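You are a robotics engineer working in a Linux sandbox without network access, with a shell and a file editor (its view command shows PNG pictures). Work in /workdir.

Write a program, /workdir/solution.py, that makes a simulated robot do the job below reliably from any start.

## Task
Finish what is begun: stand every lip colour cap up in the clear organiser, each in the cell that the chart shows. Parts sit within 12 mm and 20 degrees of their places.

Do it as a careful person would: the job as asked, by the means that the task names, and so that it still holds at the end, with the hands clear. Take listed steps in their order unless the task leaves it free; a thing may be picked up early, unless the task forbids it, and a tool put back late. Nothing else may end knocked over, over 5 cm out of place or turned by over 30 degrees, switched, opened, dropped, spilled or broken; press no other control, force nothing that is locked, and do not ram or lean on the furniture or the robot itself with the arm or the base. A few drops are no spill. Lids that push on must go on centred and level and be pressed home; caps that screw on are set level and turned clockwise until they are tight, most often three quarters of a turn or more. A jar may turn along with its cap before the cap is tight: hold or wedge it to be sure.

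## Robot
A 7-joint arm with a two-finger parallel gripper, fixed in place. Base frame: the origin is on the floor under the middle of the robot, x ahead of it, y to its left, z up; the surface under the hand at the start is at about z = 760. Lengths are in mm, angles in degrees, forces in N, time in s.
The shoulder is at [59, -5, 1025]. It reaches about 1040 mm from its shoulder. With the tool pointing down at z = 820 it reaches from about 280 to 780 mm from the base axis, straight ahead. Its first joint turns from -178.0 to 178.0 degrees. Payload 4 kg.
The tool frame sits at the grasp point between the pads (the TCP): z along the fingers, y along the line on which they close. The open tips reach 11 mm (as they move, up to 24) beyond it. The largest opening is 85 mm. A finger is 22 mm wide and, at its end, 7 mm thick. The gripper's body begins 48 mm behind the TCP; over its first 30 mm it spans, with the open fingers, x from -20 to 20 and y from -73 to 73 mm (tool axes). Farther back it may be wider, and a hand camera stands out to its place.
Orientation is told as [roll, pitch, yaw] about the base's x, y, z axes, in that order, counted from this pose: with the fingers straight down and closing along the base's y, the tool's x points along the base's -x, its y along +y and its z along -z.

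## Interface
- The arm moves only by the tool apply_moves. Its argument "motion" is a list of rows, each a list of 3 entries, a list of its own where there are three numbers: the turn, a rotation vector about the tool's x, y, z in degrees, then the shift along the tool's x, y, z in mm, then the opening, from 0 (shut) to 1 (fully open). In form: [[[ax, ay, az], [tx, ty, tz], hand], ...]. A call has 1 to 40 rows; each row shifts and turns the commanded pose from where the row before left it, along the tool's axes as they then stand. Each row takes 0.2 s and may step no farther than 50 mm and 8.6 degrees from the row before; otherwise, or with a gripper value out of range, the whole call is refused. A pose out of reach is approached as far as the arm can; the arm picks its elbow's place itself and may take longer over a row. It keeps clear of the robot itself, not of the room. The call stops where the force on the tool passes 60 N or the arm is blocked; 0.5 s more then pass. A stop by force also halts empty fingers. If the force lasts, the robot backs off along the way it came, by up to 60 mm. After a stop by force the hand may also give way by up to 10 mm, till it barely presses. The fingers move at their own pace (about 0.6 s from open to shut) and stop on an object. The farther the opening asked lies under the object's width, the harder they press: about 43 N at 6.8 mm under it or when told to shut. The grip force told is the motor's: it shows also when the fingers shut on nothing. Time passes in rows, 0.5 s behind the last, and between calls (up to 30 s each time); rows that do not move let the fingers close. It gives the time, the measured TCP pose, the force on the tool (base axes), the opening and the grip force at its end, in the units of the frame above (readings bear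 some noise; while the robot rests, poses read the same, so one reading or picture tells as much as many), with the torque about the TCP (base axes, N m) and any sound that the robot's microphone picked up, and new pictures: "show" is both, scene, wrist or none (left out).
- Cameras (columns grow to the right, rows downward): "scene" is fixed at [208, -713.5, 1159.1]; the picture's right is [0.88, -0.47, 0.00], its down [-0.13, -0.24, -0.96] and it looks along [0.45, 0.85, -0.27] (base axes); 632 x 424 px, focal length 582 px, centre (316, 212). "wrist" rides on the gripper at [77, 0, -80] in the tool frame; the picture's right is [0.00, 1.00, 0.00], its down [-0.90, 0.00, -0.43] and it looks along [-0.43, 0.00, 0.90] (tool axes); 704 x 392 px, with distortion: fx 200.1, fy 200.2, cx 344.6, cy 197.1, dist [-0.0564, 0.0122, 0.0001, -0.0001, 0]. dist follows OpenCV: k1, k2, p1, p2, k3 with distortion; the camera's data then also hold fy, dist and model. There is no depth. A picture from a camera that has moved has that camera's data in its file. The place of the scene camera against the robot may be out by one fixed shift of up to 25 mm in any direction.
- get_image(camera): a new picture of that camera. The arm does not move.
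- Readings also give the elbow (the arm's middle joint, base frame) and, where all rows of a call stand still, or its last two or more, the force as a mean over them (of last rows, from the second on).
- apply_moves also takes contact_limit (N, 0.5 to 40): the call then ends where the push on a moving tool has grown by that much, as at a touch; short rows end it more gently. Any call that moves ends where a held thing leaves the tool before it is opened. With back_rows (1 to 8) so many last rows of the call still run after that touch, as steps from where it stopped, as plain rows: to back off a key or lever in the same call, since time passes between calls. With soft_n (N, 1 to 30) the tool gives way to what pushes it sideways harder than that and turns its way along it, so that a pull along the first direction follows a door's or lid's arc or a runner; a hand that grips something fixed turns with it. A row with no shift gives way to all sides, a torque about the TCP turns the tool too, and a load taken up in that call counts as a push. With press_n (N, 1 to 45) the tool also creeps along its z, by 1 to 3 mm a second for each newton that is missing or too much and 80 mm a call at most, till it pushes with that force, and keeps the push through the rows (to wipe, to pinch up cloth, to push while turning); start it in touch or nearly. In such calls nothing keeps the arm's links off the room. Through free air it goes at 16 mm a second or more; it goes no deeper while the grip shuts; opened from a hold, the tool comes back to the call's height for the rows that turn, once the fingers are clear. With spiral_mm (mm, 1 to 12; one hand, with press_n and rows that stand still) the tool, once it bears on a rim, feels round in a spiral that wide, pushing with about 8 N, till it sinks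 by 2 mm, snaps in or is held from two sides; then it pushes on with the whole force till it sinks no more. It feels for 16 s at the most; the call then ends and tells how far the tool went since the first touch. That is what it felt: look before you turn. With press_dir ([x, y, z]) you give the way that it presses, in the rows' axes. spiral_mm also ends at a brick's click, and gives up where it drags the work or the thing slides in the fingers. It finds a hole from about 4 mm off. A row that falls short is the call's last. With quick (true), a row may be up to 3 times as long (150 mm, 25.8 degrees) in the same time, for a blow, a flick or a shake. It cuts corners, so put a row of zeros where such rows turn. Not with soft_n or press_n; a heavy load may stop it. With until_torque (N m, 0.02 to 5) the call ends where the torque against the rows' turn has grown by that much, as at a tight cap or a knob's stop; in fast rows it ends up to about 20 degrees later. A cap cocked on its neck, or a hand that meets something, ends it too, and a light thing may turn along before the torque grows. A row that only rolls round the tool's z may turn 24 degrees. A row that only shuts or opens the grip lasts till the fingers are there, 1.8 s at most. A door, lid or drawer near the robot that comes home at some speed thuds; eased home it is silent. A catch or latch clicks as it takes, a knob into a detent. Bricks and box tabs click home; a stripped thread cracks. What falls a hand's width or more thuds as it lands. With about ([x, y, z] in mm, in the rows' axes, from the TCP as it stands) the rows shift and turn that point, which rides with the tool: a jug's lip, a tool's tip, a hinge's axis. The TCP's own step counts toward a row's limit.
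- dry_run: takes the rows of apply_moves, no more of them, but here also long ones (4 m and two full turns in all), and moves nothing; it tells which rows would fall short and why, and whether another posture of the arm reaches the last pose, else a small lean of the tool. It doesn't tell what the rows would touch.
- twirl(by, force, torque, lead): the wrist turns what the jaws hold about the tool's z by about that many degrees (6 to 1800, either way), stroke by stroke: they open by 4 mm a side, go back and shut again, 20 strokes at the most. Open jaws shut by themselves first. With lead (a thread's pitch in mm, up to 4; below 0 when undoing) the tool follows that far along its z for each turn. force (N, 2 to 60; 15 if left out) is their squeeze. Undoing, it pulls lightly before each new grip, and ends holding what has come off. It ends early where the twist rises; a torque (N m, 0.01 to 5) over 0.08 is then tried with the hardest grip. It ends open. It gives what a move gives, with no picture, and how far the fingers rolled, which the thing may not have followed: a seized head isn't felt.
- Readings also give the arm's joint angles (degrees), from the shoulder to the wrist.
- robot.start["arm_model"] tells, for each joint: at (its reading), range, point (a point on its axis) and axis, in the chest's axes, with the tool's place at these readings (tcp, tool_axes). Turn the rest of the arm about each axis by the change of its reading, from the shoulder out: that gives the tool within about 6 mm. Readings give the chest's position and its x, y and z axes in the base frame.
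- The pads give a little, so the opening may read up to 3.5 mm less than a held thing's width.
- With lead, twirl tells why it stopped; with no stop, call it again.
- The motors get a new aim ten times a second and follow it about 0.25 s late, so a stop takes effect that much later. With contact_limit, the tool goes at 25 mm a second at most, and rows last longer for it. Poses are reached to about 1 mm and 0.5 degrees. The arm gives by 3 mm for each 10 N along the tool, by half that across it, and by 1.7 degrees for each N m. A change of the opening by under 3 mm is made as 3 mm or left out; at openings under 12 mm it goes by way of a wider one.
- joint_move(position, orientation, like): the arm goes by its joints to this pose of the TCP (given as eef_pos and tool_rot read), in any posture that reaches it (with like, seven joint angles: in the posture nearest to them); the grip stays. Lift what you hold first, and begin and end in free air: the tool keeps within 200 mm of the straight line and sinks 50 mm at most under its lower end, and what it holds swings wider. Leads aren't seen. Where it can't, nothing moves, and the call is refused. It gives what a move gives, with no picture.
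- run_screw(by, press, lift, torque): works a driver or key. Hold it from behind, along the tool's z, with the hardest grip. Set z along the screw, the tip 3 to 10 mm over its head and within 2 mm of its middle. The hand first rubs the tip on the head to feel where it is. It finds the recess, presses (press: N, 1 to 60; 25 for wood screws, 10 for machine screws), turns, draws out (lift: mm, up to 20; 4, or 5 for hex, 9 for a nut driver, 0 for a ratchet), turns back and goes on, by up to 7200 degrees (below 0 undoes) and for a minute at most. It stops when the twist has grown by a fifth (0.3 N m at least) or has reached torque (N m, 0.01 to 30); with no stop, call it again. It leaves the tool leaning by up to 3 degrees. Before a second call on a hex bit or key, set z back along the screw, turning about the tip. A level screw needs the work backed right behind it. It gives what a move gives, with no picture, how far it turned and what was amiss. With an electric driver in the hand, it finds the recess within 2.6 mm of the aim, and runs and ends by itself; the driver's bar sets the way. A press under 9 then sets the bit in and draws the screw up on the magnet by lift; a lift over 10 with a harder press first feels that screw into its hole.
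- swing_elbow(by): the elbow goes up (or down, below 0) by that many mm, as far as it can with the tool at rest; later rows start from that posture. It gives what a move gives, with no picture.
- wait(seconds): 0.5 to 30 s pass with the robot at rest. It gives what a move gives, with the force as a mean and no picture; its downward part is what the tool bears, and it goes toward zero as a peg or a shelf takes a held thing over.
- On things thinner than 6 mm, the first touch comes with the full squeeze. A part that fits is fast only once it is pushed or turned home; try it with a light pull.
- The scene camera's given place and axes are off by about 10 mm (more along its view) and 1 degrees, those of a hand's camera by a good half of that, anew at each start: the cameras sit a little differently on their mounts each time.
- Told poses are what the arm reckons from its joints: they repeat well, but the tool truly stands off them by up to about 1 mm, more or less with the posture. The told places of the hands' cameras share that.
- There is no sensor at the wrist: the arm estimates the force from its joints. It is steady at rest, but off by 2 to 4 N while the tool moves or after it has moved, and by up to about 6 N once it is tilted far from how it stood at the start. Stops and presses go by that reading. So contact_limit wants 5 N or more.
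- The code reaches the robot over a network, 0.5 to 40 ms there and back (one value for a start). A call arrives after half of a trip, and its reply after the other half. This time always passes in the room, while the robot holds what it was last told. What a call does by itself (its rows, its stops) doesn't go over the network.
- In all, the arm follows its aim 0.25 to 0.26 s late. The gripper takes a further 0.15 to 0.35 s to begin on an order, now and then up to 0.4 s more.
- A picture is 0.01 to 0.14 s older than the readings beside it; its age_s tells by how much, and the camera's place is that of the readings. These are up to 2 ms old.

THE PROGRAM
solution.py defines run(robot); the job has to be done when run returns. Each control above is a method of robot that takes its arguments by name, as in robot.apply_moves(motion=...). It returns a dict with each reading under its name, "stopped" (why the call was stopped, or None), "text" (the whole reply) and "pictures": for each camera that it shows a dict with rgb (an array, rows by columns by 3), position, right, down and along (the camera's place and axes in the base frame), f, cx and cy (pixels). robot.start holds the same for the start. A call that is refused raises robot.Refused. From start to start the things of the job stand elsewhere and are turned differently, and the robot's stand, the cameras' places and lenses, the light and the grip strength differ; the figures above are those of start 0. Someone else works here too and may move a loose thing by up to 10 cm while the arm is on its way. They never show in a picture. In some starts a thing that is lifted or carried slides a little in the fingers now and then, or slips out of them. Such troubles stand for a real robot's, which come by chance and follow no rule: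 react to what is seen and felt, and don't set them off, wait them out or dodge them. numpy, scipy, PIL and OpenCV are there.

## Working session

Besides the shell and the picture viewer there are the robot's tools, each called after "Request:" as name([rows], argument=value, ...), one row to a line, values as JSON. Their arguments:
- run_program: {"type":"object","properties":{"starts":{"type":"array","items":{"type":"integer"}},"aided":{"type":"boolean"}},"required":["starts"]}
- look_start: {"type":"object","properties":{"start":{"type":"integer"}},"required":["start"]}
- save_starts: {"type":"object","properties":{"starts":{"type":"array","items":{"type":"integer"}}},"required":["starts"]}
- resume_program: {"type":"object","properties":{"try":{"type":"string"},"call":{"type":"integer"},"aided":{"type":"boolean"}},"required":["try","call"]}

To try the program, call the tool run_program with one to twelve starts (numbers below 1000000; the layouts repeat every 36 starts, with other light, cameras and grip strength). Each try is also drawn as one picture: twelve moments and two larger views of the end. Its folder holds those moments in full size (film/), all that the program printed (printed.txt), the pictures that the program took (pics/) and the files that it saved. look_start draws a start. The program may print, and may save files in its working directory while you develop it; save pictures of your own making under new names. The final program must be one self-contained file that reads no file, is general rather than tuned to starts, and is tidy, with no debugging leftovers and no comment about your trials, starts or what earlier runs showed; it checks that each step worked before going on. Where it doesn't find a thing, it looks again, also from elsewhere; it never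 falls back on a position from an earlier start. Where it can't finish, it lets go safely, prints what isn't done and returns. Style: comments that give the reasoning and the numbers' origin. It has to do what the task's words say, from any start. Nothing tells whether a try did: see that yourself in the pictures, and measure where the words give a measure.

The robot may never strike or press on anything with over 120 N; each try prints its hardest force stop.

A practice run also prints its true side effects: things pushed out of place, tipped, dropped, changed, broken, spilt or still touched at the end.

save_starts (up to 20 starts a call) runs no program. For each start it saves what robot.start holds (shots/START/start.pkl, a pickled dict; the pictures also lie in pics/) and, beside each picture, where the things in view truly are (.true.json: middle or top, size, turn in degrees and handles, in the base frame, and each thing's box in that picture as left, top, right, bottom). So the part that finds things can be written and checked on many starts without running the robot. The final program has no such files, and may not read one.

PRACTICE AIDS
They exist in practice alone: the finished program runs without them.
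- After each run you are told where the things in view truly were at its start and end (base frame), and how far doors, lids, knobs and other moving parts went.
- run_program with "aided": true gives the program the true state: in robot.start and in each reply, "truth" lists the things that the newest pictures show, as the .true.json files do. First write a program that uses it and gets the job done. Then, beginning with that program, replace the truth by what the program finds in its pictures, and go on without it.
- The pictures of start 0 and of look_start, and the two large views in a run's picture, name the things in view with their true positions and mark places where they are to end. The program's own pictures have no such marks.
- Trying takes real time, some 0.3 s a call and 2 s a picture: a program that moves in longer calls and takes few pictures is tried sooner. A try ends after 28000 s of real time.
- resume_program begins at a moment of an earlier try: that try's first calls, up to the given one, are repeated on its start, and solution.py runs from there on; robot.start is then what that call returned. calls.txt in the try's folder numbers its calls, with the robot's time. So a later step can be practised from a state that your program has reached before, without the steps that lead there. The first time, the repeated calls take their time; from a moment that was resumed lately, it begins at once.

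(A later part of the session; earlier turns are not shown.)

```bash
cd /workdir; ls runs/026_start199; tail -c 3000 runs/026_start199/printed.txt; echo ----; tail -n 15 runs/026_start199/trace.txt | cut -c1-300; echo ---; tail -n 5 runs/026_start199/calls.txt | cut -c1-300
```

```text
calls.txt
film
film.png
pics
printed.txt
solution.py
trace.txt
Looking again: long, black cap was hemmed in.
Looking again: slim white, crusted was hemmed in.
----
   #149 joint w1236 c405 [648.9, 43.2, 890.6] [-2.9, 39.2, 175.4] F [-0.8, 0.5, 0.1] g 37.8 0.0 J [  9  30   4 114 -25  -4  16]   
   #150 joint w1238 c408 [500.1, -120.5, 975.2] [0.1, 20.1, -179.9] F [-0.3, 1.3, -0.5] g 37.8 0.0 J [-18  12   2 110 -12  39  28]   
   #151 apply w1239 c409 [499.5, -119.5, 975.3] [0.1, 20.0, -179.9] F [-0.3, -0.1, 1.0] g 37.8 0.0 J [-18  12   2 110 -11  39  28]   
   #152 apply w1243 c411 [500.1, -120.7, 973.9] [0.1, 20.0, -179.9] F [0.5, -0.3, 0.7] g 85.0 0.1 J [-18  12   2 110 -12  39  28] PIC  
   #153 apply w1247 c414 [661.2, -119.4, 975.0] [-0.3, 19.8, 180.0] F [-0.2, 0.8, -0.7] g 85.0 0.0 J [-12  31   3  81  -9  49  19] PIC  
   #154 apply w1251 c416 [660.8, 69.9, 974.9] [0.1, 20.1, 180.0] F [-1.0, 0.2, 0.2] g 85.0 0.0 J [12 30  7 83 -1 47 -6] PIC  
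   #155 apply w1255 c418 [499.0, 70.7, 975.6] [0.0, 20.2, -180.0] F [-0.6, 1.4, 0.6] g 85.0 0.1 J [ 18  10   8 113   4  37 -14] PIC  
   #156 apply w1259 c420 [501.5, 260.2, 975.4] [-0.1, 19.8, 179.8] F [0.3, -1.1, 0.6] g 85.0 0.1 J [ 42  21   6  98  14  46 -45] PIC  
   #157 apply w1263 c422 [659.5, 259.0, 974.5] [0.0, 20.1, 179.8] F [-0.6, -0.5, -0.6] g 85.0 0.1 J [ 30  38   4  70   8  55 -31] PIC  
   #158 apply w1267 c424 [539.5, 450.3, 975.2] [0.1, 19.8, 179.9] F [-0.7, -0.3, 0.5] g 85.0 0.0 J [ 53  42   7  62  12  64 -53] PIC  
   #159 apply w1270 c426 [355.5, 399.1, 974.9] [-0.2, 20.0, -179.7] F [0.2, -0.5, -0.3] g 85.0 0.1 J [ 70  23   8  95  18  54 -72] PIC  
   #160 apply w1274 c428 [354.3, 219.6, 975.0] [-0.2, 20.1, 179.8] F [-0.4, 0.6, -0.4] g 85.0 0.0 J [ 59   4  11 121  21  44 -62] PIC  
   #161 apply w1278 c430 [354.9, 39.9, 975.8] [0.0, 20.1, 179.9] F [0.1, -0.6, -0.6] g 85.0 0.0 J [ 48 -12  30 134  19  39 -31] PIC  
   #162 apply w1281 c432 [355.5, -139.4, 975.9] [0.1, 20.0, -179.9] F [-0.2, -0.2, 0.3] g 85.0 0.1 J [ 52 -22  70 129  22  41   6] PIC  
   Scene.locate -> (1.44, P[696.3 -36.6 760. ][180.    0.  178.8]) 3.5s
---
158 424.1 s apply_moves
159 426.3 s apply_moves
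160 428.2 s apply_moves
161 430.2 s apply_moves
162 432.1 s apply_moves
```

```bash
cd /workdir; wc -l src/*.py; tail -c 3000 runs/026_start216/printed.txt; echo ----; wc -l runs/026_start216/trace.txt; tail -n 60 runs/026_start216/trace.txt | cut -c1-220
```

```text
   25 src/a_head.py
  143 src/b_geometry.py
   57 src/c_hand.py
  160 src/d_camera.py
  441 src/e_tubes.py
  112 src/f_organiser.py
  107 src/g_scene.py
  228 src/h_grips.py
   84 src/i_ways.py
  109 src/j_hand.py
  388 src/k_job.py
 1854 total
Looking again: short, black cap was hemmed in.
Looking again: short, black cap was hemmed in.
Looking again: slim white, crusted was hemmed in.
Looking again: red stripes was hemmed in.
Not seen standing in its cell: square pink lipstick
----
2377 runs/026_start216/trace.txt
   #1072 apply w4255 c2727 [762.0, -110.3, 786.9] [0.1, -35.9, -20.6] F [-2.0, 0.6, 1.7] g 20.0 32.6 J [ -1  53   7  88  40   6 124]   
   #1073 apply w4257 c2729 [761.3, -110.7, 832.4] [0.1, -35.9, -20.7] F [-0.3, 0.3, -0.3] g 30.0 0.1 J [ -4  48   2  87  36  12 131]   
> Job.advance square pink lipstick
   standing_grip -> None 0.0s
   carrying_grip -> G(P[ 761.5 -110.1  786.9][  0.  -36.  -20.5] w28.0 room1.7 cost2.5) 0.3s
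>> Job.aim <square pink lipstick [ 800.3 -124.6  770. ] h-20.5 z0.00> G(P[ 761.5 -110.1  786.9][  0.  -36.  -20.5] w28.0 room1.7 cost2.5)
   #1074 apply w4260 c2732 [761.5, -110.6, 831.0] [0.1, -35.9, -20.7] F [-0.2, 0.3, 1.0] g 34.0 0.1 J [ -4  48   3  88  36  12 131] PIC  
>>> Job.refit <square pink lipstick [ 800.3 -124.6  770. ] h-20.5 z0.00>
     fit_lying -> (<square pink lipstick [ 796.5 -126.4  770. ] h-26.5 z0.00>, 0.00, 0.00, 0.00) 0.0s
    Job.refit -> <square pink lipstick [ 800.3 -124.6  770. ] h-20.5 z0.00> 0.0s
    carrying_grip -> G(P[ 761.5 -110.1  786.9][  0.  -36.  -20.5] w28.0 room1.7 cost1.8) 0.3s
   Job.aim -> (<square pink lipstick [ 800.3 -124.6  770. ] h-20.5 z0.00>, G(P[ 761.5 -110.1  786.9][  0.  -36.  -20.5] w28.0 room1.7 cost1.8), .) 0.3s
>> Job.take <square pink lipstick [ 800.3 -124.6  770. ] h-20.5 z0.00> G(P[ 761.5 -110.1  786.9][  0.  -36.  -20.5] w28.0 room1.7 cost1.8)
   #1075 apply w4262 c2734 [761.5, -109.8, 813.4] [0.1, -36.4, -20.6] F [-1.3, 1.1, -0.3] g 28.1 0.1 J [ -2  50   6  88  37   8 128]   
   #1076 apply w4263 c2736 [761.9, -109.9, 786.5] [0.1, -35.8, -20.2] F [-0.1, 0.6, -0.4] g 28.1 0.0 J [ -1  53   7  88  37   6 127]   
   #1077 apply w4265 c2738 [761.9, -110.0, 786.7] [0.1, -35.9, -20.2] F [-0.8, 0.6, -0.7] g 20.0 32.7 J [ -1  53   7  88  37   6 127]   
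   #1078 apply w4268 c2740 [761.5, -110.0, 831.8] [0.1, -35.9, -20.2] F [-2.1, 0.2, -0.3] g 20.0 32.4 J [ -4  48   2  87  38  12 130] PIC  
> Job.lay_down 
   free_spot -> None 0.2s
   #1079 apply w4271 c2741 [761.7, -109.9, 808.7] [0.1, -35.8, -20.2] F [0.4, 0.7, 1.5] g 20.0 32.8 J [ -3  50   4  88  38   9 128]   
   #1080 apply w4274 c2744 [762.1, -110.2, 786.8] [0.1, -35.8, -20.2] F [-1.0, 0.3, 1.3] g 20.0 32.3 J [ -1  53   7  88  39   6 126]   
   #1081 apply w4276 c2745 [762.4, -109.8, 831.8] [0.1, -35.9, -20.2] F [-0.3, 0.3, -0.5] g 30.0 0.1 J [ -5  48   1  87  39  12 129]   
> Job.inspect 
   Route.plan -> ((P[ 762.4 -109.8  916.8][  0.1 -35.9 -20.2]), [ -5.4   7.8 -24.2 118.2  20.3  32.3 147. ], (P[487.5  86.1 980. ][  0. -25.   0.])) 0.3s
   #1082 apply w4278 c2747 [762.0, -109.3, 916.4] [0.1, -35.9, -20.2] F [-1.6, 0.5, 1.2] g 30.0 0.1 J [ -9  41  -6  83  33  24 139]   
   #1083 joint w4279 c2749 [487.8, 86.5, 980.5] [0.1, -25.1, 0.1] F [-0.8, 0.1, 1.6] g 30.0 0.0 J [ -7   9 -26 118  21  32 147]   
   #1084 apply w4282 c2751 [487.5, 85.3, 980.0] [0.1, -24.9, -0.4] F [-0.9, 1.5, 0.9] g 85.3 0.0 J [ -7   9 -25 117  21  32 146] PIC  
   #1085 apply w4285 c2754 [468.2, 26.7, 980.1] [-0.2, -25.1, 0.4] F [0.1, 1.1, 1.8] g 85.3 0.2 J [-19   4 -25 122   9  30 167] PIC  
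   #1086 apply w4289 c2757 [488.6, -34.3, 979.3] [-0.2, -24.9, 0.1] F [-1.9, 1.2, 0.1] g 84.8 0.0 J [-46  10 -45 118  11  30 175] PIC  
   Scene.locate -> (1.25, P[527.8  23.7 760. ][-180.     0.  -179.6]) 0.2s
   Scene.locate -> (1.25, P[527.8  23.7 760. ][-180.     0.  -179.6]) 17.4s
   Scene.find_upright -> (<short, black cap [541.   31.1 822.5] h-113.5 z0.98>, 0.64, 1.13, 0.27) 0.1s
   Scene.find_upright -> (<peach, lemon [490.   10.9 798.5] h180.0 z1.00>, 0.64, 1.18, 3.17) 0.0s
   Scene.find_upright -> (<all purple [515.3  35.3 821.5] h0.0 z1.00>, 0.64, 1.72, 1.43) 0.1s
   Scene.find_upright -> (<tulip top [565.3  34.9 843.5] h90.0 z1.00>, 0.63, 1.07, 1.12) 0.1s
   Scene.find_upright -> (<all orange [565.1 -40.  847.5] h45.0 z1.00>, 0.66, 1.98, 0.37) 0.1s
   Scene.find_upright -> (<brown, gold cap [493.3 -40.4 801.4] h146.3 z1.00>, 0.37, 1.52, 3.15) 0.1s
   Scene.find_upright -> (<dark red, grey cap [541.3 -13.8 837.5] h-116.6 z1.00>, 0.71, 1.84, 1.17) 0.1s
   Scene.find_upright -> (<red stripes [520.  -48.1 810.1] h-86.1 z0.97>, 0.56, 0.66, 1.61) 0.1s
   Scene.find_upright -> (<slim red [565.5  11.4 847. ] h0.0 z1.00>, 0.26, 2.69, 0.87) 0.1s
   Scene.find_upright -> (<coral and pink [513.9  10.3 815.8] h0.0 z1.00>, 0.54, 1.76, 1.19) 0.1s
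   Scene.find_upright -> (<red, silver cap [512.4  66.8 821.8] h95.5 z0.99>, 0.73, 0.82, 1.54) 0.1s
   Scene.find_upright -> (<black lipstick [490.6  85.2 797.2] h180.0 z1.00>, 0.58, 2.06, 2.33) 0.1s
   Scene.find_upright -> (<mauve, pink cap [539.5 -42.5 841.2] h0.0 z1.00>, 0.77, 1.59, 1.44) 0.1s
   Scene.find_upright -> (<slim black [567.1 -13.6 847. ] h0.0 z1.00>, 0.79, 2.95, 0.58) 0.1s
   Scene.find_upright -> (<flowers on the cap [515.7 -16.8 818. ] h-135.0 z1.00>, 0.51, 1.58, 2.70) 0.1s
   Scene.find_upright -> (<slim white, crusted [539.2  85.5 831.2] h180.0 z1.00>, 0.77, 1.35, 1.01) 0.1s
   Scene.find_upright -> (<square silver [562.7  80.5 842.8] h-99.4 z0.99>, 0.80, 0.92, 0.45) 0.1s
   Scene.find_upright -> (<long, all pink [538.6  59.8 834. ] h0.0 z1.00>, 0.71, 1.39, 0.72) 0.1s
   Scene.find_upright -> (<pale pink, lemon [491.2  59.7 796.5] h168.7 z1.00>, 0.72, 1.35, 2.71) 0.0s
   Scene.find_upright -> (<cream, crusted [511.7  86.1 812.5] h0.0 z1.00>, 0.82, 1.15, 1.05) 0.1s
   Scene.find_upright -> (<lilac cap, no lemon [489.2  34.9 799. ] h157.4 z1.00>, 0.72, 1.34, 3.16) 0.0s
   Scene.find_upright -> (<long, black cap [539.    7.3 830.5] h180.0 z1.00>, 0.60, 1.53, 0.86) 0.1s
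   Scene.find_upright -> (<square beige [564.3  61.4 843. ] h90.0 z1.00>, 0.81, 1.59, 0.47) 0.1s
  Job.inspect -> (., ., .) 19.5s
  Route.plan -> ((), [-49.3  22.  -70.1  91.1  20.8  81.6 157.4], (P[ 450.    0. 1060.][0. 0. 0.])) 0.2s
   #1087 apply w4319 c2778 [488.6, -34.3, 979.3] [-0.2, -24.9, 0.1] F [-1.7, 1.0, 0.1] g 38.1 0.1 J [-46  10 -45 118  11  30 175]   
   #1088 joint w4321 c2782 [449.9, 0.2, 1060.0] [0.1, 0.0, 0.1] F [-0.8, 0.0, -0.9] g 38.1 0.1 J [-47  24 -68  90  22  82 157]   
   #1089 apply w4322 c2783 [449.9, 0.2, 1059.9] [0.1, 0.0, 0.1] F [-0.8, -0.1, -0.9] g 38.1 0.0 J [-47  24 -68  90  22  82 157]   
PRINT Not seen standing in its cell: square pink lipstick
```

```bash
cd /workdir; cat src/k_job.py
```

```text
# ---------------------------------------------------------------- the job

# From these places (x, y at z = 975) the hand camera sees the whole work area at least three times.
SURVEY = [(520, -190), (680, -190), (680, 0), (520, 0), (520, 190), (680, 190), (560, 380)]
FRONT_EDGE = [(375, 330), (375, 150), (375, -30), (375, -210)]      # for tubes that have rolled toward the robot
OTHER_VIEWS = [(0, 0), (25, -70), (-20, 70)]        # shifts of all these places, for looking again
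# Places in the organiser's frame, over its tallest tube, from which the camera looks into and between the rows.
CELL_VIEWS = np.array([(-40, 60, 220), (-60, 0, 220), (-40, -60, 220)])
REST = Pose(np.array([450.0, 0.0, 1060.0]), attitude(0))
# When to give up. A tube usually takes two picks; a search or a cell that does not take it counts as a setback.
MOST_EFFORT, SETBACK, MOST_MISHAPS = 20, 5, 45


def stands(match):
    """Whether a tube shows in the cell where it was sought; an empty cell or another tube rates lower."""
    return match.score > 0.78 and match.outline > 0.75 and match.share > 0.15


def stands_well(match):
    """The task allows 20 degrees, and the lean is measured to about 5."""
    return stands(match) and match.tube.lean < 15


def is_amiss(match):
    """Whether a tube is plainly gone from its cell, or askew in it. A weak match alone tells little: the tube may be
    half hidden, or a mirror like the square silver one."""
    return match.share > 1 and (match.score < 0.6 or stands(match) and match.tube.lean > 18)


class Job:
    def __init__(self, robot):
        self.hand = Hand(robot)
        self.arm = self.hand.arm
        self.scene = None
        self.unsure = True      # the scene has to be surveyed before the next step
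        self.views = []         # of the last survey
        self.located = False    # the last close look found the organiser in order
        self.done = set()       # the kinds that were seen standing in their cells
        self.failed = []        # poses of grips that did not work
        self.doubts = collections.Counter()
        self.effort = collections.Counter()
        self.mishaps = 0
        self.shifts = itertools.cycle(OTHER_VIEWS)

    def heeds(self, doubt, kind, most):
        """Whether to act on a doubt that a picture raises. Light or a tube's print can mislead a check in the same
        way again and again, so it is heeded only so often; touch and the opening still guard the next step."""
        self.doubts[doubt, kind] += 1
        return self.doubts[doubt, kind] <= most

    def survey(self):
        """Look over the whole table, with an empty hand, and map it anew."""
        hand = self.hand
        places = np.add(SURVEY + FRONT_EDGE if self.scene else SURVEY, next(self.shifts))
        stops = [Pose(np.array([x, y, 975.0]), attitude(180, 20)) for x, y in places]
        if self.scene:
            hand.travel(self.scene, stops[0])
        else:       # the arm starts high over everything
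            hand.swing(stops[0], self.arm.posture(stops[0], hand.joints)[0], longest=math.inf)
        views = []
        for stop in stops:
            hand.slide(85, stop, show="wrist")
            views.append(hand.view())
        if not self.scene:
            if not (mount := calibrate_mount(views)):
                raise Mishap("the hand camera does not show the fingers clearly")
            hand.mount = mount
            for view in views:
                view.mount_at(mount)
        guess = guess_organiser([(view, view.open_sky) for view in views])
        scene = self.scene or Scene(guess, {kind: Scene.upright(kind) for kind in BEGUN}, {}, None)
        score, organiser = scene.locate(views, [scene.organiser] + beside(guess, (0, -CELL_PITCH, CELL_PITCH)))
        # The chart's grid rates up to 0.8. The organiser rates 1.35 or more while it is nearly empty; well filled,
        # it hides its rims from these views and may rate higher a cell beside its place, up to 1.15.
        if score > (1.15 if self.located else 0.95):
            scene.organiser = organiser
        elif not self.scene:
            raise Mishap("the organiser is not in sight")
        if not self.scene:      # the score has borne out the begun row
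            self.done.update(BEGUN)
        elif not self.located:
            self.inspect()
        scene.map_table(views)
        self.scene, self.views, self.unsure = scene, views, False

    def inspect(self):
        """Look at the organiser from three sides, for work on one tube may have knocked others. Returns the views."""
        hand, scene, views = self.hand, self.scene, []
        for place in CELL_VIEWS:
            hand.travel(scene, Pose(scene.organiser.to_base(place), attitude(0, -25)), 85, show="wrist")
            views.append(hand.view())
        self.relocate(views)
        self.done -= {kind for kind in self.done if is_amiss(scene.find_upright(views, kind, cell_of(kind)))}
        return views

    def relocate(self, views):
        """Update the organiser's pose from close views. It may also rate well a cell's width or half of it beside
        its true place, so a move is believed only at the rating that is usual for so many tubes in it."""
        scene = self.scene
        score, organiser = scene.locate(views, [scene.organiser])
        if score < 1.3:
            twists = (0, -5, 5) if score < 0.9 else (0,)
            score, organiser = scene.locate(views, beside(scene.organiser, np.arange(-36, 37, 6), twists))
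        self.located = score > (0.9 if organiser.near(scene.organiser, 3, 2) else 1.35 - 0.012 * len(scene.standing))
        if not self.located:
            raise Mishap("the organiser is no longer where it was")
        scene.organiser = organiser

    def refit(self, view, tube):
        """Update the tube and its neighbours from a close view."""
        scene, sights = self.scene, [self.scene.sight(view)]

        def find(tube, least_share):
            for reach in (3, 18):
                match = fit_lying(sights, tube, reach)
                if match.share < least_share:
                    return tube
                # A tube rates 0.85 or more, even one that has rolled onto its print.
                if match.score > 0.83 and match.colour > 0.48 and match.outline > 0.6:
                    return match.tube
            return None

        for other in list(scene.lying.values()):
            if other is not tube and tube.distance(other.surface()).min() < 20:
                scene.lying[other.kind] = find(other, 0.6) or other
        found = find(tube, 0.3)
        if not found and self.heeds("gone", tube.kind, 2):
            raise Mishap(f"{tube.kind.name} is no longer where it was")
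        scene.lying[tube.kind] = found or tube
        return found or tube

    def aim(self, tube, grip, plan):
        """Look at the tube from over the grip and plan the grip afresh, until the plan holds. Returns the tube,
        the grip or None, and the last view."""
        hand, scene = self.hand, self.scene
        for _ in range(3):
            above = grip.pose.moved(HOVER * UP)
            wide = next((width for width in (85, 50) if hand_room(scene, above, width) > 2 * AMPLE), grip.opening + 6)
            hand.travel(scene, above, wide, show="wrist")
            view = hand.view()
            tube = self.refit(view, tube)
            grip = plan(tube, grip)
            if grip is None or grip.pose.moved(HOVER * UP).near(above, 30, 26):
                break
        return tube, grip, view

    def take(self, tube, grip):
        """Grip the lying tube and lift it."""
        hand, scene, above = self.hand, self.scene, grip.pose.moved(HOVER * UP)
        hand.travel(scene, above, grip.opening, grip.pose.moved(26 * UP))
        hand.slide(grip.pose, step=4.5, contact_limit=10)
        if hand.pose.at[2] > grip.pose.at[2] + 3:
            # The finger tips have landed on tubes. Opened with a light push, they roll the neighbours apart.
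            wide = next((width for width in grip.opening + np.array([32, 22, 12])
                         if hand_room(replace(scene, lying={}), hand.pose, width) > -math.inf), grip.opening)
            hand.slide(hand.pose.moved(-3 * UP), wide, above)
            trouble = f"{tube.kind.name} was hemmed in"
        else:
            hand.slide(turned_aside(scene, tube, hand.pose, grip), 0)
            above = hand.pose.moved(HOVER * UP)
            if abs(hand.opening - tube.kind.width) < 1.2:       # the opening reads true to 0.3 mm
                del scene.lying[tube.kind]
                hand.held, hand.origin = in_hand(tube, hand.pose), hand.pose
                hand.slide(above, step=25, show="wrist")
                return
            hand.slide(max(grip.opening, hand.opening + 4), above)
            trouble = f"the fingers did not shut on {tube.kind.name}"
        self.failed.append(grip.pose)
        raise Mishap(trouble)

    def shove(self, tube):
        """Push the lying tube out lengthwise; where it ends up has to be seen."""
        hand, scene = self.hand, self.scene

        def plan(tube, _=None):
            return shoving_start(scene, self.arm, tube)

        if start := plan(tube):
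            tube, start, _ = self.aim(tube, start, plan)
        if not start:       # what the hand can't get at may be a mere likeness, so the tube is sought elsewhere
            del scene.lying[tube.kind]
            return
        way = tube.axis * np.sign((tube.middle - start.pose.at) @ tube.axis)
        hand.travel(scene, start.pose.moved(HOVER * UP), 0, start.pose.moved(26 * UP))
        self.unsure = True
        hand.slide(start.pose, start.pose.moved(SHOVE * way), step=4.5, contact_limit=8)
        hand.slide(hand.pose.moved(HOVER * UP))

    def lay_down(self):
        """Lay the held tube on a free spot, or else back where it was taken."""
        hand, scene, held = self.hand, self.scene, self.hand.held
        for second_try in (False, True):
            spot = free_spot(scene, self.arm, held, hand.origin, self.failed) or hand.origin
            hand.travel(scene, spot.moved(HOVER * UP), spot.moved(22 * UP))
            hand.slide(spot, step=4, contact_limit=10)
            tube = held.seen_from(hand.pose)
            scene.lying[held.kind] = lying(held.kind, *tube.middle[:2], bearing(tube.axis))
            if hand.pose.at[2] < spot.at[2] + 6:
                break
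            # Either something lies there, or, if it happens again, the tube hangs low in the fingers.
            self.unsure = True
        hand.held = None
        hand.slide(held.kind.width + 10, spot.moved(HOVER * UP))

    def has_turned(self, where, most):
        """Whether the last picture shows that the tube has turned in the fingers since it was taken."""
        turned = turned_in_hand(self.hand.view())
        if turned and self.heeds(f"turned {where}", turned.kind, most):
            self.hand.held = turned
            return True
        return False

    def blocked(self, kind):
        self.effort[kind] += SETBACK
        self.located = False
        return Mishap(f"something is in the way of {kind.name} at its cell")

    def insert(self):
        """Stand the held tube in its cell. It stays in the hand if it has turned there or does not go in."""
        hand, scene, held = self.hand, self.scene, self.hand.held
        kind, depth = held.kind, cell_depth(cell_of(held.kind)[0])
        if self.has_turned("over the table", 1):
            return
        if not (seat := seating(scene, held)):
            raise self.blocked(kind)
        lift, shift = seat
        stages = hand.approach(scene, placing_pose(scene, held, depth + 22))
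        hand.slide(hand.pose, show="wrist")
        if self.has_turned("on its way", 3):
            return
        hand.slide(*stages, show="wrist")
        self.relocate([hand.view()])
        try:
            for nudge in ((0, 0), (1.5, 0), (-1.5, 0), (0, 1.5), (0, -1.5)):
                pose = placing_pose(scene, held, 0, shift).moved(scene.organiser.axes[:, :2] @ nudge)
                hand.slide(pose.moved((depth + 15) * UP), pose.moved(lift * UP), step=3, contact_limit=6)
                if hand.pose.at[2] - pose.at[2] < depth - 6:        # past the lowest rim
                    hand.held = None
                    break
                hand.slide(pose.moved((depth + 22) * UP), show="wrist")
                if self.has_turned("over its cell", 2):
                    return
            else:
                raise self.blocked(kind)
        finally:
            if not hand.held:       # also if it has slipped out, so close over the cell
                scene.standing[kind] = Tube(kind, cell_floor(*cell_of(kind)) + [0, shift, 0], UP)
        hand.slide(kind.width + 3.5, hand.pose.moved(35 * UP), show="wrist")
        match = scene.find_upright([hand.view()], kind, cell_of(kind))
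        if stands_well(match) or match.share < 0.5:     # behind a filled row, having felt it go in has to do
            self.done.add(kind)

    def take_out(self, tube, depth):
        """Draw a tube (in the organiser's frame) that stands askew or in a wrong place up along its axis, if the
        fingers get at it."""
        hand, kind, scene = self.hand, tube.kind, self.scene.without(tube.kind)
        on_table = lying(kind, *scene.organiser.at[:2], 180)
        level_grip = slanting_pose(on_table, slant_for(scene, self.arm, kind), grip_depth(scene, kind))
        held = in_hand(on_table, level_grip)
        spot, pose = free_spot(scene, self.arm, held, level_grip), holding_pose(scene, held, tube)
        along, opening = scene.organiser.axes @ tube.axis, kind.width + (7 if depth else 20)
        if not spot or nearest(scene.standing_tubes(), pose.to_base(hand_points(opening))).min() < -2:
            raise Mishap(f"{kind.name} stands wrongly, out of the fingers' reach")
        hand.travel(self.scene, pose.moved(45 * along), opening)
        hand.slide(pose, step=4, contact_limit=8)
        if hand.pose.near(pose, 4, 5):
            hand.slide(0)
            if abs(hand.opening - kind.width) < 1.2:
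                self.scene.standing.pop(kind, None)
                hand.held, hand.origin = held, spot
                hand.slide(pose.moved((depth + 22) * along), step=15)
                return
        hand.slide(opening, pose.moved(45 * along))
        raise Mishap(f"the fingers did not shut on {kind.name}")

    def search(self, kind):
        """Look for a tube that is neither known to stand well nor seen lying: on end on the table, then in its own
        cell, then in the empty ones."""
        scene = self.scene
        if kind not in scene.standing:
            stray = scene.find_stray(self.views, kind)
            if stands(stray) and stray.colour > 0.5 and self.heeds("on end", kind, 2):
                self.unsure = True      # it may stand on its cap
                self.take_out(Tube(kind, np.r_[stray.tube.foot[:2], TABLE], UP).relative_to(scene.organiser), 0)
                return
        views = self.inspect()
        match, cell = scene.find_upright(views, kind, cell_of(kind)), cell_of(kind)
        if not stands(match):
            match, cell = max(((scene.find_upright(views, kind, cell), cell)
                               for cell in map(cell_of, scene.without(kind).to_do())),
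                              key=lambda option: stands(option[0]) * option[0].score)
        if not stands(match):
            scene.standing.pop(kind, None)
            raise Mishap(f"{kind.name} is not in sight")
        scene.standing[kind] = match.tube.relative_to(scene.organiser)
        if cell == cell_of(kind) and stands_well(match):
            self.done.add(kind)
        else:
            self.take_out(scene.standing[kind], cell_depth(cell[0]))

    def advance(self, kind):
        """One pick toward standing this kind in its cell: of the tube itself, or of one that hems it in."""
        scene, arm = self.scene, self.arm
        tube, slant, depth = scene.lying[kind], slant_for(scene, arm, kind), grip_depth(scene, kind)

        def slanting(tube, _=None):
            grip = standing_grip(scene, arm, tube, slant, depth)
            if grip and grip.room > 2 and not any(grip.pose.near(pose, 12, 16) for pose in self.failed):
                return grip
            return None

        def carrying(tube, planned=None):
            biases = [(pose, 2.5) for pose in self.failed] + ([(planned.pose, -0.7)] if planned else [])
            return carrying_grip(scene, arm, tube, biases)

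        def gap(other):
            return tube.distance(other.surface()).min()

        if grip := slanting(tube):
            tube, grip, view = self.aim(tube, grip, slanting)
            if grip and has_rival([scene.sight(view)], tube, scene.to_do()) and self.heeds("mistaken", kind, 2):
                self.failed.append(grip.pose)       # so it is first moved to where it can be seen on its own
                raise Mishap(f"{kind.name} looks like another from close by")
            if grip:
                self.take(tube, grip)
                self.insert()
            return
        options = [(grip.cost, grip, tube)] if (grip := carrying(tube)) else []
        if not grip or grip.cost > 3.5:
            options += [(max(grip.cost, 2.5) + 1 + gap(other) / 10, grip, other) for other in scene.lying.values()
                        if other is not tube and gap(other) < 25 and (grip := carrying(other))]
        if not options:
            self.shove(tube)
            return
        _, grip, tube = min(options, key=lambda option: option[0])
        tube, grip, _ = self.aim(tube, grip, carrying)
        if grip:
            self.take(tube, grip)

    def next_kind(self):
        """Back rows first, so that the hand leans over empty cells; short before long, so that it clears neighbours."""
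        kinds = [kind for kind in KINDS if kind not in self.done and self.effort[kind] < MOST_EFFORT]
        return min(kinds, key=lambda kind: (-cell_of(kind)[0], kind.length), default=None)

    def next_step(self):
        if not (kind := self.next_kind()):
            return
        if kind in self.scene.lying:
            self.effort[kind] += 1
            self.advance(kind)
            return
        self.effort[kind] += SETBACK
        try:
            self.search(kind)
        except Mishap:
            if self.effort[kind] >= MOST_EFFORT:        # it may be in its cell unseen: keep clear of that
                self.scene.standing.setdefault(kind, Scene.upright(kind))
            raise

    def attempt(self, step):
        """Do one step, with an empty hand and a true map to begin with."""
        try:
            if self.hand.held:
                self.lay_down()
            if self.unsure:
                self.survey()
            step()
        except Mishap as mishap:
            print(f"Looking again: {mishap}.")
            self.unsure = True
            self.mishaps += 1

    def work(self):
        for _ in range(2):      # a tube that had to be left may be free once the others are done
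            self.effort.clear()
            while self.next_kind() and self.mishaps < MOST_MISHAPS:
                self.attempt(self.next_step)
            self.attempt(self.inspect)
            if len(self.done) == len(KINDS):
                break
        self.unsure = not self.scene
        self.attempt(lambda: self.hand.travel(self.scene, REST))
        left = [kind.name for kind in KINDS if kind not in self.done]
        print("Not seen standing in its cell: " + "; ".join(left) if left else "All lip colours stand in their cells.")


def run(robot):
    Job(robot).work()
```

```bash
cd /workdir; cat src/g_scene.py src/h_grips.py
```

```text
# ---------------------------------------------------------------- what is where

BEGUN = [kind for kind in KINDS[:6] if kind.name != "square beige"]      # these stand in the back row already


def room_beside(tube, points):
    """Room for a finger tip that comes down beside a lying tube. A tip that overlaps a round flank a little rolls
    it aside; one that overlaps an end or a square tube lands on it, so such overlaps count several times."""
    offset = points - tube.middle
    side, over = abs(offset @ tube.sides()[0]), np.maximum(offset[..., 2], 0)
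    radial = (np.maximum(side, over) if tube.kind.square else np.hypot(side, over)) - tube.kind.radius
    if tube.kind.square:
        radial = np.minimum(radial, 3 * radial - 3)
    return np.maximum(radial, 3 * (abs(offset @ tube.axis) - tube.kind.length / 2) - 4)


@dataclass
class Scene:
    organiser: Pose
    standing: dict          # kind: its tube in the organiser's frame
    lying: dict             # kind: its tube on the table
    furniture: np.ndarray   # map of the signed distance from the chart, the wall, the boxes and the unseen

    @staticmethod
    def upright(kind):
        return Tube(kind, cell_floor(*cell_of(kind)), UP)

    def standing_tubes(self):
        return [tube.seen_from(self.organiser) for tube in self.standing.values()]

    def to_do(self):
        return [kind for kind in KINDS if kind not in self.standing]

    def without(self, kind):
        return replace(self, standing={k: tube for k, tube in self.standing.items() if k is not kind},
                       lying={k: tube for k, tube in self.lying.items() if k is not kind})

    def sight(self, view, within=math.inf):
        """(view, mask of what is hidden neither by the hand nor by a tube that stands within this level distance
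        of the camera)."""
        tubes = [tube for tube in self.standing_tubes() if math.dist(tube.top[:2], view.camera.at[:2]) < within]
        return view, view.open_sky * ~view.silhouette([tube.surface() for tube in tubes], grow=2)

    def sights_of(self, views, tube):
        """The views with masks of what hides this standing tube."""
        others = self.without(tube.kind)
        return [others.sight(view, math.dist(tube.top[:2], view.camera.at[:2])) for view in views]

    def find_upright(self, views, kind, cell):
        """The best match for a tube of this kind in this cell."""
        tube = Tube(kind, cell_floor(*cell), UP).seen_from(self.organiser)
        return fit_upright(self.sights_of(views, tube), tube)

    def agreement(self, views):
        """The mean colour likeness of what shows of the standing tubes."""
        ratings = np.array([rate(self.sights_of(views, tube), tube.kind, tube.foot[None], tube.axis[None])
                            for tube in self.standing_tubes()])[..., 0]
        return ratings[:, 0] @ ratings[:, 2] / (ratings[:, 2].sum() + 0.1)

    def locate(self, views, guesses):
        """(score from 0 to 2, pose) of the organiser's best fit near any of the guesses. The rims give the exact
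        pose, but look alike from cell to cell; the standing tubes tell which cell is which."""
        sights = [(view, view.open_sky) for view in views]
        fits = sorted((fit_organiser(sights, guess, self.standing.values()) for guess in guesses),
                      key=lambda found: -found[1])
        near = sorted(views, key=lambda view: math.dist(view.camera.at, fits[0][0].at))[:3]
        return max(((share + replace(self, organiser=pose).agreement(near), pose) for pose, share in fits[:5]),
                   key=lambda option: option[0])

    def map_table(self, views):
        """Find the lip colours that are still to do. Whatever else is not table, the flat green mat or the
        organiser is taken to be tall furniture."""
        sights = [self.sight(view) for view in views]
        tones, points = mosaic(sights), map_points(TABLE + 8)
        smooth = cv2.GaussianBlur(tones, (0, 0), 1.2)
        bare, by_organiser = bare_table(tones), self.from_organiser(points) < 28
        mat = (smooth[..., 1] < -0.08) & (smooth[..., 2] > 0.28)
        found = find_tubes(sights, tones, handicaps(bare, by_organiser), self.to_do())
        self.lying = {tube.kind: tube for tube in found}
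        clear = opened(bare, 9, 0) | mat | by_organiser | (nearest(found, points) < 20)
        clear |= points[..., 0] < 420       # the table's front edge and the floor before it
        solid = opened(~clear, 16, 1200)
        self.furniture = MAP_CELL * (distance_transform_edt(~solid) - distance_transform_edt(solid)).astype(np.float32)

    def find_stray(self, views, kind):
        """The best match for a tube of this kind that has fallen and come to stand on the table."""
        sights = [self.sight(view) for view in views]
        bare, points = bare_table(mosaic(sights)), map_points(TABLE + 8)
        possible = ~bare & (handicaps(bare, self.from_organiser(points) < 28) == 0) & (self.from_things(points) > 6)
        possible[0, 0] = True
        return find_on_end(sights, kind, points[::3, ::3, :2][possible[::3, ::3]])

    def from_furniture(self, points):
        over = points[..., 2] - (TABLE + 300)       # the chart, 270 mm high, is the tallest thing before the wall
        return np.maximum(sample(self.furniture, map_pixels(points)), np.where(points[..., 0] < 900, over, -99))

    def from_organiser(self, points):
        x, y, z = np.moveaxis(self.organiser.to_own(points), -1, 0)
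        gaps = np.stack([abs(x) - HALF_DEPTH, abs(y) - HALF_WIDTH, 0.93 * (z - rim_height(x))])
        return np.linalg.norm(np.maximum(gaps, 0), axis=0) + np.minimum(gaps.max(axis=0), 0)

    def from_cells(self, points):
        """Distance from the organiser and what stands in it."""
        return np.minimum(self.from_organiser(points), nearest(self.standing_tubes(), points))

    def from_things(self, points):
        return np.minimum(self.from_cells(points), nearest(self.lying.values(), points))
# ---------------------------------------------------------------- choosing grips

AMPLE = 3.0     # more room than this is worth nothing: tubes are located and poses reached to about 1 mm
FINGER_GAPS = np.array([4.0, 3, 2, 1, 0, -1, -2, -3, -4])
HOVER = 45.0    # over a grip: the finger tips are clear of all lying tubes
SHOVE = 70.0    # the fingers' stroke, which moves a tube by about 55 mm
SLANT = 28.0    # between the fingers and a tube that is to be stood up: any less and the wrist meets the table


@dataclass
class Grip:
    pose: Pose
    opening: float      # on the way down
    room: float         # the least room anywhere; below 0 the fingers have to wedge tubes apart
    cost: float


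def grip_pose(tube, axes, station, floor_gap):
    """The TCP's pose with the middle between the finger tips at this distance from the tube's foot, and the
    pads' lowest corner floor_gap over the table."""
    width = tube.kind.width
    drop = PAD_HALF_WIDTH * abs(axes[2, 0]) + (width / 2 + 3 + PAD_THICKNESS) * abs(axes[2, 1])
    tips = tube.at(station)
    rise = np.cross(tube.axis, axes[:, 1])
    tips = tips + rise * (TABLE + floor_gap + drop - tips[2]) / rise[2]
    return Pose(tips - tip_reach(width) * axes[:, 2], axes)


def finger_gaps(scene, tube, pose):
    """For each finger the gap to the tube that leaves it most room, and the least room of the two."""
    gaps, rooms = [], []
    for pad, side in zip(finger_parts(round(tube.kind.width)), (1, -1)):
        points = pose.to_base(pad[pad[:, 2] > 0]) + side * FINGER_GAPS[:, None, None] * pose.axes[:, 1]
        room = np.minimum(nearest([tube, *scene.lying.values()], points, room_beside),
                          scene.from_organiser(points) - 1).min(axis=1)
        best = np.minimum(room, AMPLE + 0.5).argmax()
        gaps.append(FINGER_GAPS[best])
        rooms.append(room[best])
    return gaps, min(rooms)


def hand_room(scene, pose, opening):
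    """Room for all of the hand but its pads; -inf where it would touch what has to stay as it is. Nothing here
    overhangs, so the way straight down is free if its end is. The fingers' sloping backs may push lying tubes
    aside. The outlines of the furniture and of the hand's body are rough, so they get wider margins."""
    parts = [pose.to_base(part) for part in finger_parts(round(opening)) + [HAND_BODY]]
    backs, links, body, points = map(np.concatenate, (parts[2:4], parts[4:-1], parts[-1:], parts))
    tubes, organiser = nearest(scene.standing_tubes(), points).min(), scene.from_organiser(points).min()
    furniture, table = scene.from_furniture(points).min(), min(links[:, 2].min(), body[:, 2].min()) - TABLE
    # The chart leans back by 0.44 mm for each mm of height. Most of that is counted on where no grip is roomier.
    receded = points - np.outer(0.35 * (points[:, 2] - TABLE) * (points[:, 0] < 880), level(0))
    if min(tubes - 4, organiser - 1.5, scene.from_furniture(receded).min() - 3, table - 2) < 0:
        return -math.inf
    loose = min(nearest(scene.lying.values(), part).min() - margin
                for part, margin in ((backs, -5), (links, 3), (body, 9)))
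    return min(tubes - 4, 2 * organiser - 4, furniture / 5, table - 3, loose)


def contact_length(tube, pose):
    """How long a stretch of the tube's axis lies between the pads."""
    x, _, z = pose.to_own(tube.at(np.arange(0.5, tube.kind.length))).T
    return ((abs(x) < PAD_HALF_WIDTH) & (z < tip_reach(tube.kind.width) - 1)).sum()


def best_grip(scene, arm, tube, options):
    """The roomiest and plainest grip among (cost, pose) options, each centred on the tube; None if the hand
    gets to none of them."""
    scene, best = scene.without(tube.kind), None
    scene.lying = {kind: other for kind, other in scene.lying.items() if math.dist(other.middle, tube.middle) < 320}
    for cost, pose in sorted(options, key=lambda option: option[0]):
        if best and cost >= best.cost:
            break
        (left, right), room = finger_gaps(scene, tube, pose)
        if best and cost + AMPLE - room >= best.cost:
            continue
        pose, opening = pose.moved((left - right) / 2 * pose.axes[:, 1] * [1, 1, 0]), tube.kind.width + left + right
        postures = [arm.posture(pose.moved(lift * UP)) for lift in (0, HOVER)]
        if None in postures:
            continue
        room = min(room, hand_room(scene, pose, opening), AMPLE)
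        cost += AMPLE - room + 0.2 * max(awkwardness for _, awkwardness in postures)
        if cost < (best.cost if best else math.inf):
            best = Grip(pose, opening, room, cost)
    return best


def carrying_grip(scene, arm, tube, biases=()):
    """A grip from above, anywhere along the tube, to move it to a free spot. Each (pose, cost) of the biases adds
    its cost to the grips that are like it."""
    half, options = tube.kind.length / 2, []
    for along, flip, pitch, roll in itertools.product(np.linspace(-half, half, 15), (0, 180),
                                                      (0, -12, 12, -25, 25, -36, 36), (0, -10, 10, -18, 18)):
        pose = grip_pose(tube, attitude(bearing(tube.axis) + flip, pitch, roll), half + along, floor_gap=1.2)
        contact = contact_length(tube, pose)
        if contact >= 8:
            cost = 0.6 * (along / half) ** 2 + 0.012 * abs(pitch) + 0.15 * max(0, 16 - contact)
            cost += (0.02 if tube.kind.square else 0.009) * roll ** 2       # it grips high, or tips a square tube
            options.append((cost + sum(extra for other, extra in biases if pose.near(other, 12, 16)), pose))
    return best_grip(scene, arm, tube, options)


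def turned_aside(scene, tube, pose, grip):
    """The pose, turned a little about the finger tips if the shutting fingers then swing the tube away from its
    neighbours rather than into them. One that is struck may roll off the table."""
    others, tips = scene.without(tube.kind), pose.to_base(tip_reach(tube.kind.width) * UP)
    levers = tube.surface() - tips

    def crowding(twist):
        return np.maximum(5 - others.from_things(tips + levers @ twist.T), 0) @ np.linalg.norm(levers, axis=1)

    twist = min(turn("z", [0, 2, -2, 4, -4]), key=crowding)
    turned = Pose(tips + twist @ (pose.at - tips), twist @ pose.axes)
    return turned if hand_room(others, turned, grip.opening) > min(grip.room, 0) - 1 else pose


def shoving_start(scene, arm, tube):
    """Where the shut fingers come down to push the tube along its axis, toward the roomier side. That brings one
    end out from beside whatever leaves no room for a grip. None if they get at neither end."""
    scene, side, options = scene.without(tube.kind), tube.sides()[0], []
    fixed, pads = replace(scene, lying={}), np.concatenate(finger_parts(0)[:2])
    for way, yaw, lean, aside in itertools.product((tube.axis, -tube.axis), range(0, 360, 90),
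                                                   (0, -18, 18, -27, 27, -36, 36), np.arange(-9, 10, 1.5)):
        axes = Rotation.from_rotvec(lean * way, degrees=True).as_matrix() @ attitude(bearing(way) + yaw)
        start = Pose(tube.middle - (tube.kind.length / 2 + 22) * way + aside * side - tip_reach(0) * axes[:, 2], axes)
        start = start.moved((TABLE + 1.5 - start.to_base(pads)[:, 2].min()) * UP)
        bite = -tube.distance(start.moved(35 * way).to_base(pads)).min()
        if bite > 2 and nearest(scene.lying.values(), start.to_base(pads)).min() > 2:
            ahead = tube.middle + np.outer(tube.kind.length / 2 + np.array([30, 55]), way)
            # There is more room toward the robot: the organiser is low there, and the chart far.
            freedom = min(scene.from_organiser(ahead).mean(), scene.from_furniture(ahead).min(), 40) - 15 * way[0]
            options.append((abs(lean) / 20 - freedom / 5 - bite, start, way))
    for cost, start, way in sorted(options, key=lambda option: option[0]):
        path = [start.moved(HOVER * UP), *(start.moved(distance * way) for distance in np.linspace(0, SHOVE, 8))]
        if all(hand_room(fixed, pose, 0) > -math.inf and arm.posture(pose) for pose in path):
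            return Grip(start, 0, 0, cost)
    return None


def slanting_pose(tube, slant, depth):
    """The pose of a low grip from behind the cap, with the tips' middle this deep under the top of the cap."""
    return grip_pose(tube, attitude(bearing(tube.axis), 90 - slant), tube.kind.length - depth, floor_gap=0.6)


def standing_grip(scene, arm, tube, slant, depth):
    return best_grip(scene, arm, tube, [(0, slanting_pose(tube, slant, depth))])


def grip_depth(scene, kind):
    """How deep under the top of the cap to grip a tube that is to be stood up: deep is safer, above all for long
    tubes, but the fingers should end up beside little more than the tops of its neighbours in the row."""
    tube = scene.upright(kind)
    tops = [other.top[2] for other in scene.standing.values() if np.linalg.norm(other.foot - tube.foot) < 26]
    return np.clip(tube.top[2] - max(tops, default=0) + 5, 16 if kind.length > 95 else 13, 21)


def holding_pose(scene, held, tube):
    """The TCP's pose at which the held tube (tool frame) is this one in the organiser (its own frame). The hand
    leans toward the robot, over the rows that are still empty."""
    slant = math.degrees(math.atan2(-held.axis[0], -held.axis[2]))
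    lean = Rotation.align_vectors(tube.axis, UP)[0].as_matrix()
    axes = scene.organiser.axes @ lean @ attitude(0, -slant)
    return Pose(scene.organiser.to_base(tube.foot) - axes @ held.foot, axes)


def placing_pose(scene, held, lift=0.0, shift=0.0):
    """The TCP's pose that stands the held tube in its cell, lift over the floor and shifted to the left."""
    return holding_pose(scene, held, Tube(held.kind, cell_floor(*cell_of(held.kind)) + [0, shift, lift], UP))


def in_hand(tube, pose):
    """The tube in the tool frame once the fingers have shut on it at this pose, which centres it between them."""
    own = tube.relative_to(pose)
    axis = unit(own.axis * [1, 0, 1])
    station = -own.foot @ own.axis
    return Tube(tube.kind, own.at(station) * [1, 0, 1] - station * axis, axis)


def slant_for(scene, arm, kind):
    """The steeper the hand stands at a near cell, the less the arm has to fold."""
    tube = lying(kind, 0, 0, 0)
    for slant in (SLANT, 26, 24, 23):
        held = in_hand(tube, slanting_pose(tube, slant, 17))
        if all(arm.posture(placing_pose(scene, held, lift)) for lift in (0, HOVER)):
            break
    return slant


def free_spot(scene, arm, held, origin, failed=()):
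    """The TCP's pose that lays the tube, taken at the pose origin, down where a slanting grip has ample room and
    is none of the failed ones, or else merely clear of everything; None if there is no such spot. The cap points
    roughly at the robot, for a plain posture."""
    kind, heading = held.kind, bearing(origin.axes @ held.axis)
    slant, depth = slant_for(scene, arm, kind), grip_depth(scene, kind)
    spots = []
    for x, y in itertools.product(range(470, 741, 15), range(-400, 561, 15)):
        spots += [(math.dist((x, y), origin.at[:2]) / 500 + abs(math.hypot(x, y) - 700) / 100 + abs(twist) / 60,
                   lying(kind, x, y, bearing((x, y)) + 180 + twist)) for twist in (0, -25, 25, -50, 50)]
    spots = [tube for _, tube in sorted(spots, key=lambda spot: spot[0])]
    cores = np.array([tube.at(np.linspace(0, kind.length, 6)) for tube in spots])
    clear = (scene.from_things(cores).min(axis=1) > 29) & (scene.from_furniture(cores).min(axis=1) > 60)
    clear &= scene.from_organiser(cores).min(axis=1) > 75       # it has yet to fill up
    fallback = None
    for tube in itertools.islice(itertools.compress(spots, clear), 1500):
        axes = turn("z", bearing(tube.axis) - heading) @ origin.axes
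        pose = Pose(np.r_[(tube.middle - axes @ held.middle)[:2], origin.at[2]], axes)
        slanting = slanting_pose(tube, slant, depth)
        if any(slanting.near(other, 40, 30) for other in failed) or fallback and not arm.posture(slanting):
            continue
        if arm.posture(pose) and arm.posture(pose.moved(HOVER * UP)) and hand_room(scene, pose, kind.width + 8) > AMPLE:
            grip = standing_grip(scene, arm, tube, slant, depth)
            if grip and grip.room >= AMPLE and grip.cost < 0.3:
                return pose
            fallback = fallback or pose
    return fallback


def seating(scene, held):
    """(lift, shift) at which to let go of the held tube: as near the floor as the fingers get beside the
    neighbours, using the cell's play to the side if that helps, but at least 8 mm inside the cell. A tube that
    sinks the rest by itself stays upright, while one that an opening finger taps may not; so each finger is given
    2 mm to open and 2.5 mm for a neighbour that is off centre. None if the shut fingers would push one by 2 mm."""
    play = max(0.0, (CELL_WIDTH - held.kind.width) / 2 - 2)
    fingers, others = hand_points(held.kind.width + 9), scene.standing_tubes()
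    options = list(itertools.product(np.arange(0.5, cell_depth(cell_of(held.kind)[0]) - 8, 1.5),
                                     play * np.array([0, 0.5, -0.5, 1, -1])))
    rooms = np.minimum([nearest(others, placing_pose(scene, held, *option).to_base(fingers)).min()
                        for option in options], 1.5)
    return options[rooms.argmax()] if rooms.max() > -6.5 else None
```

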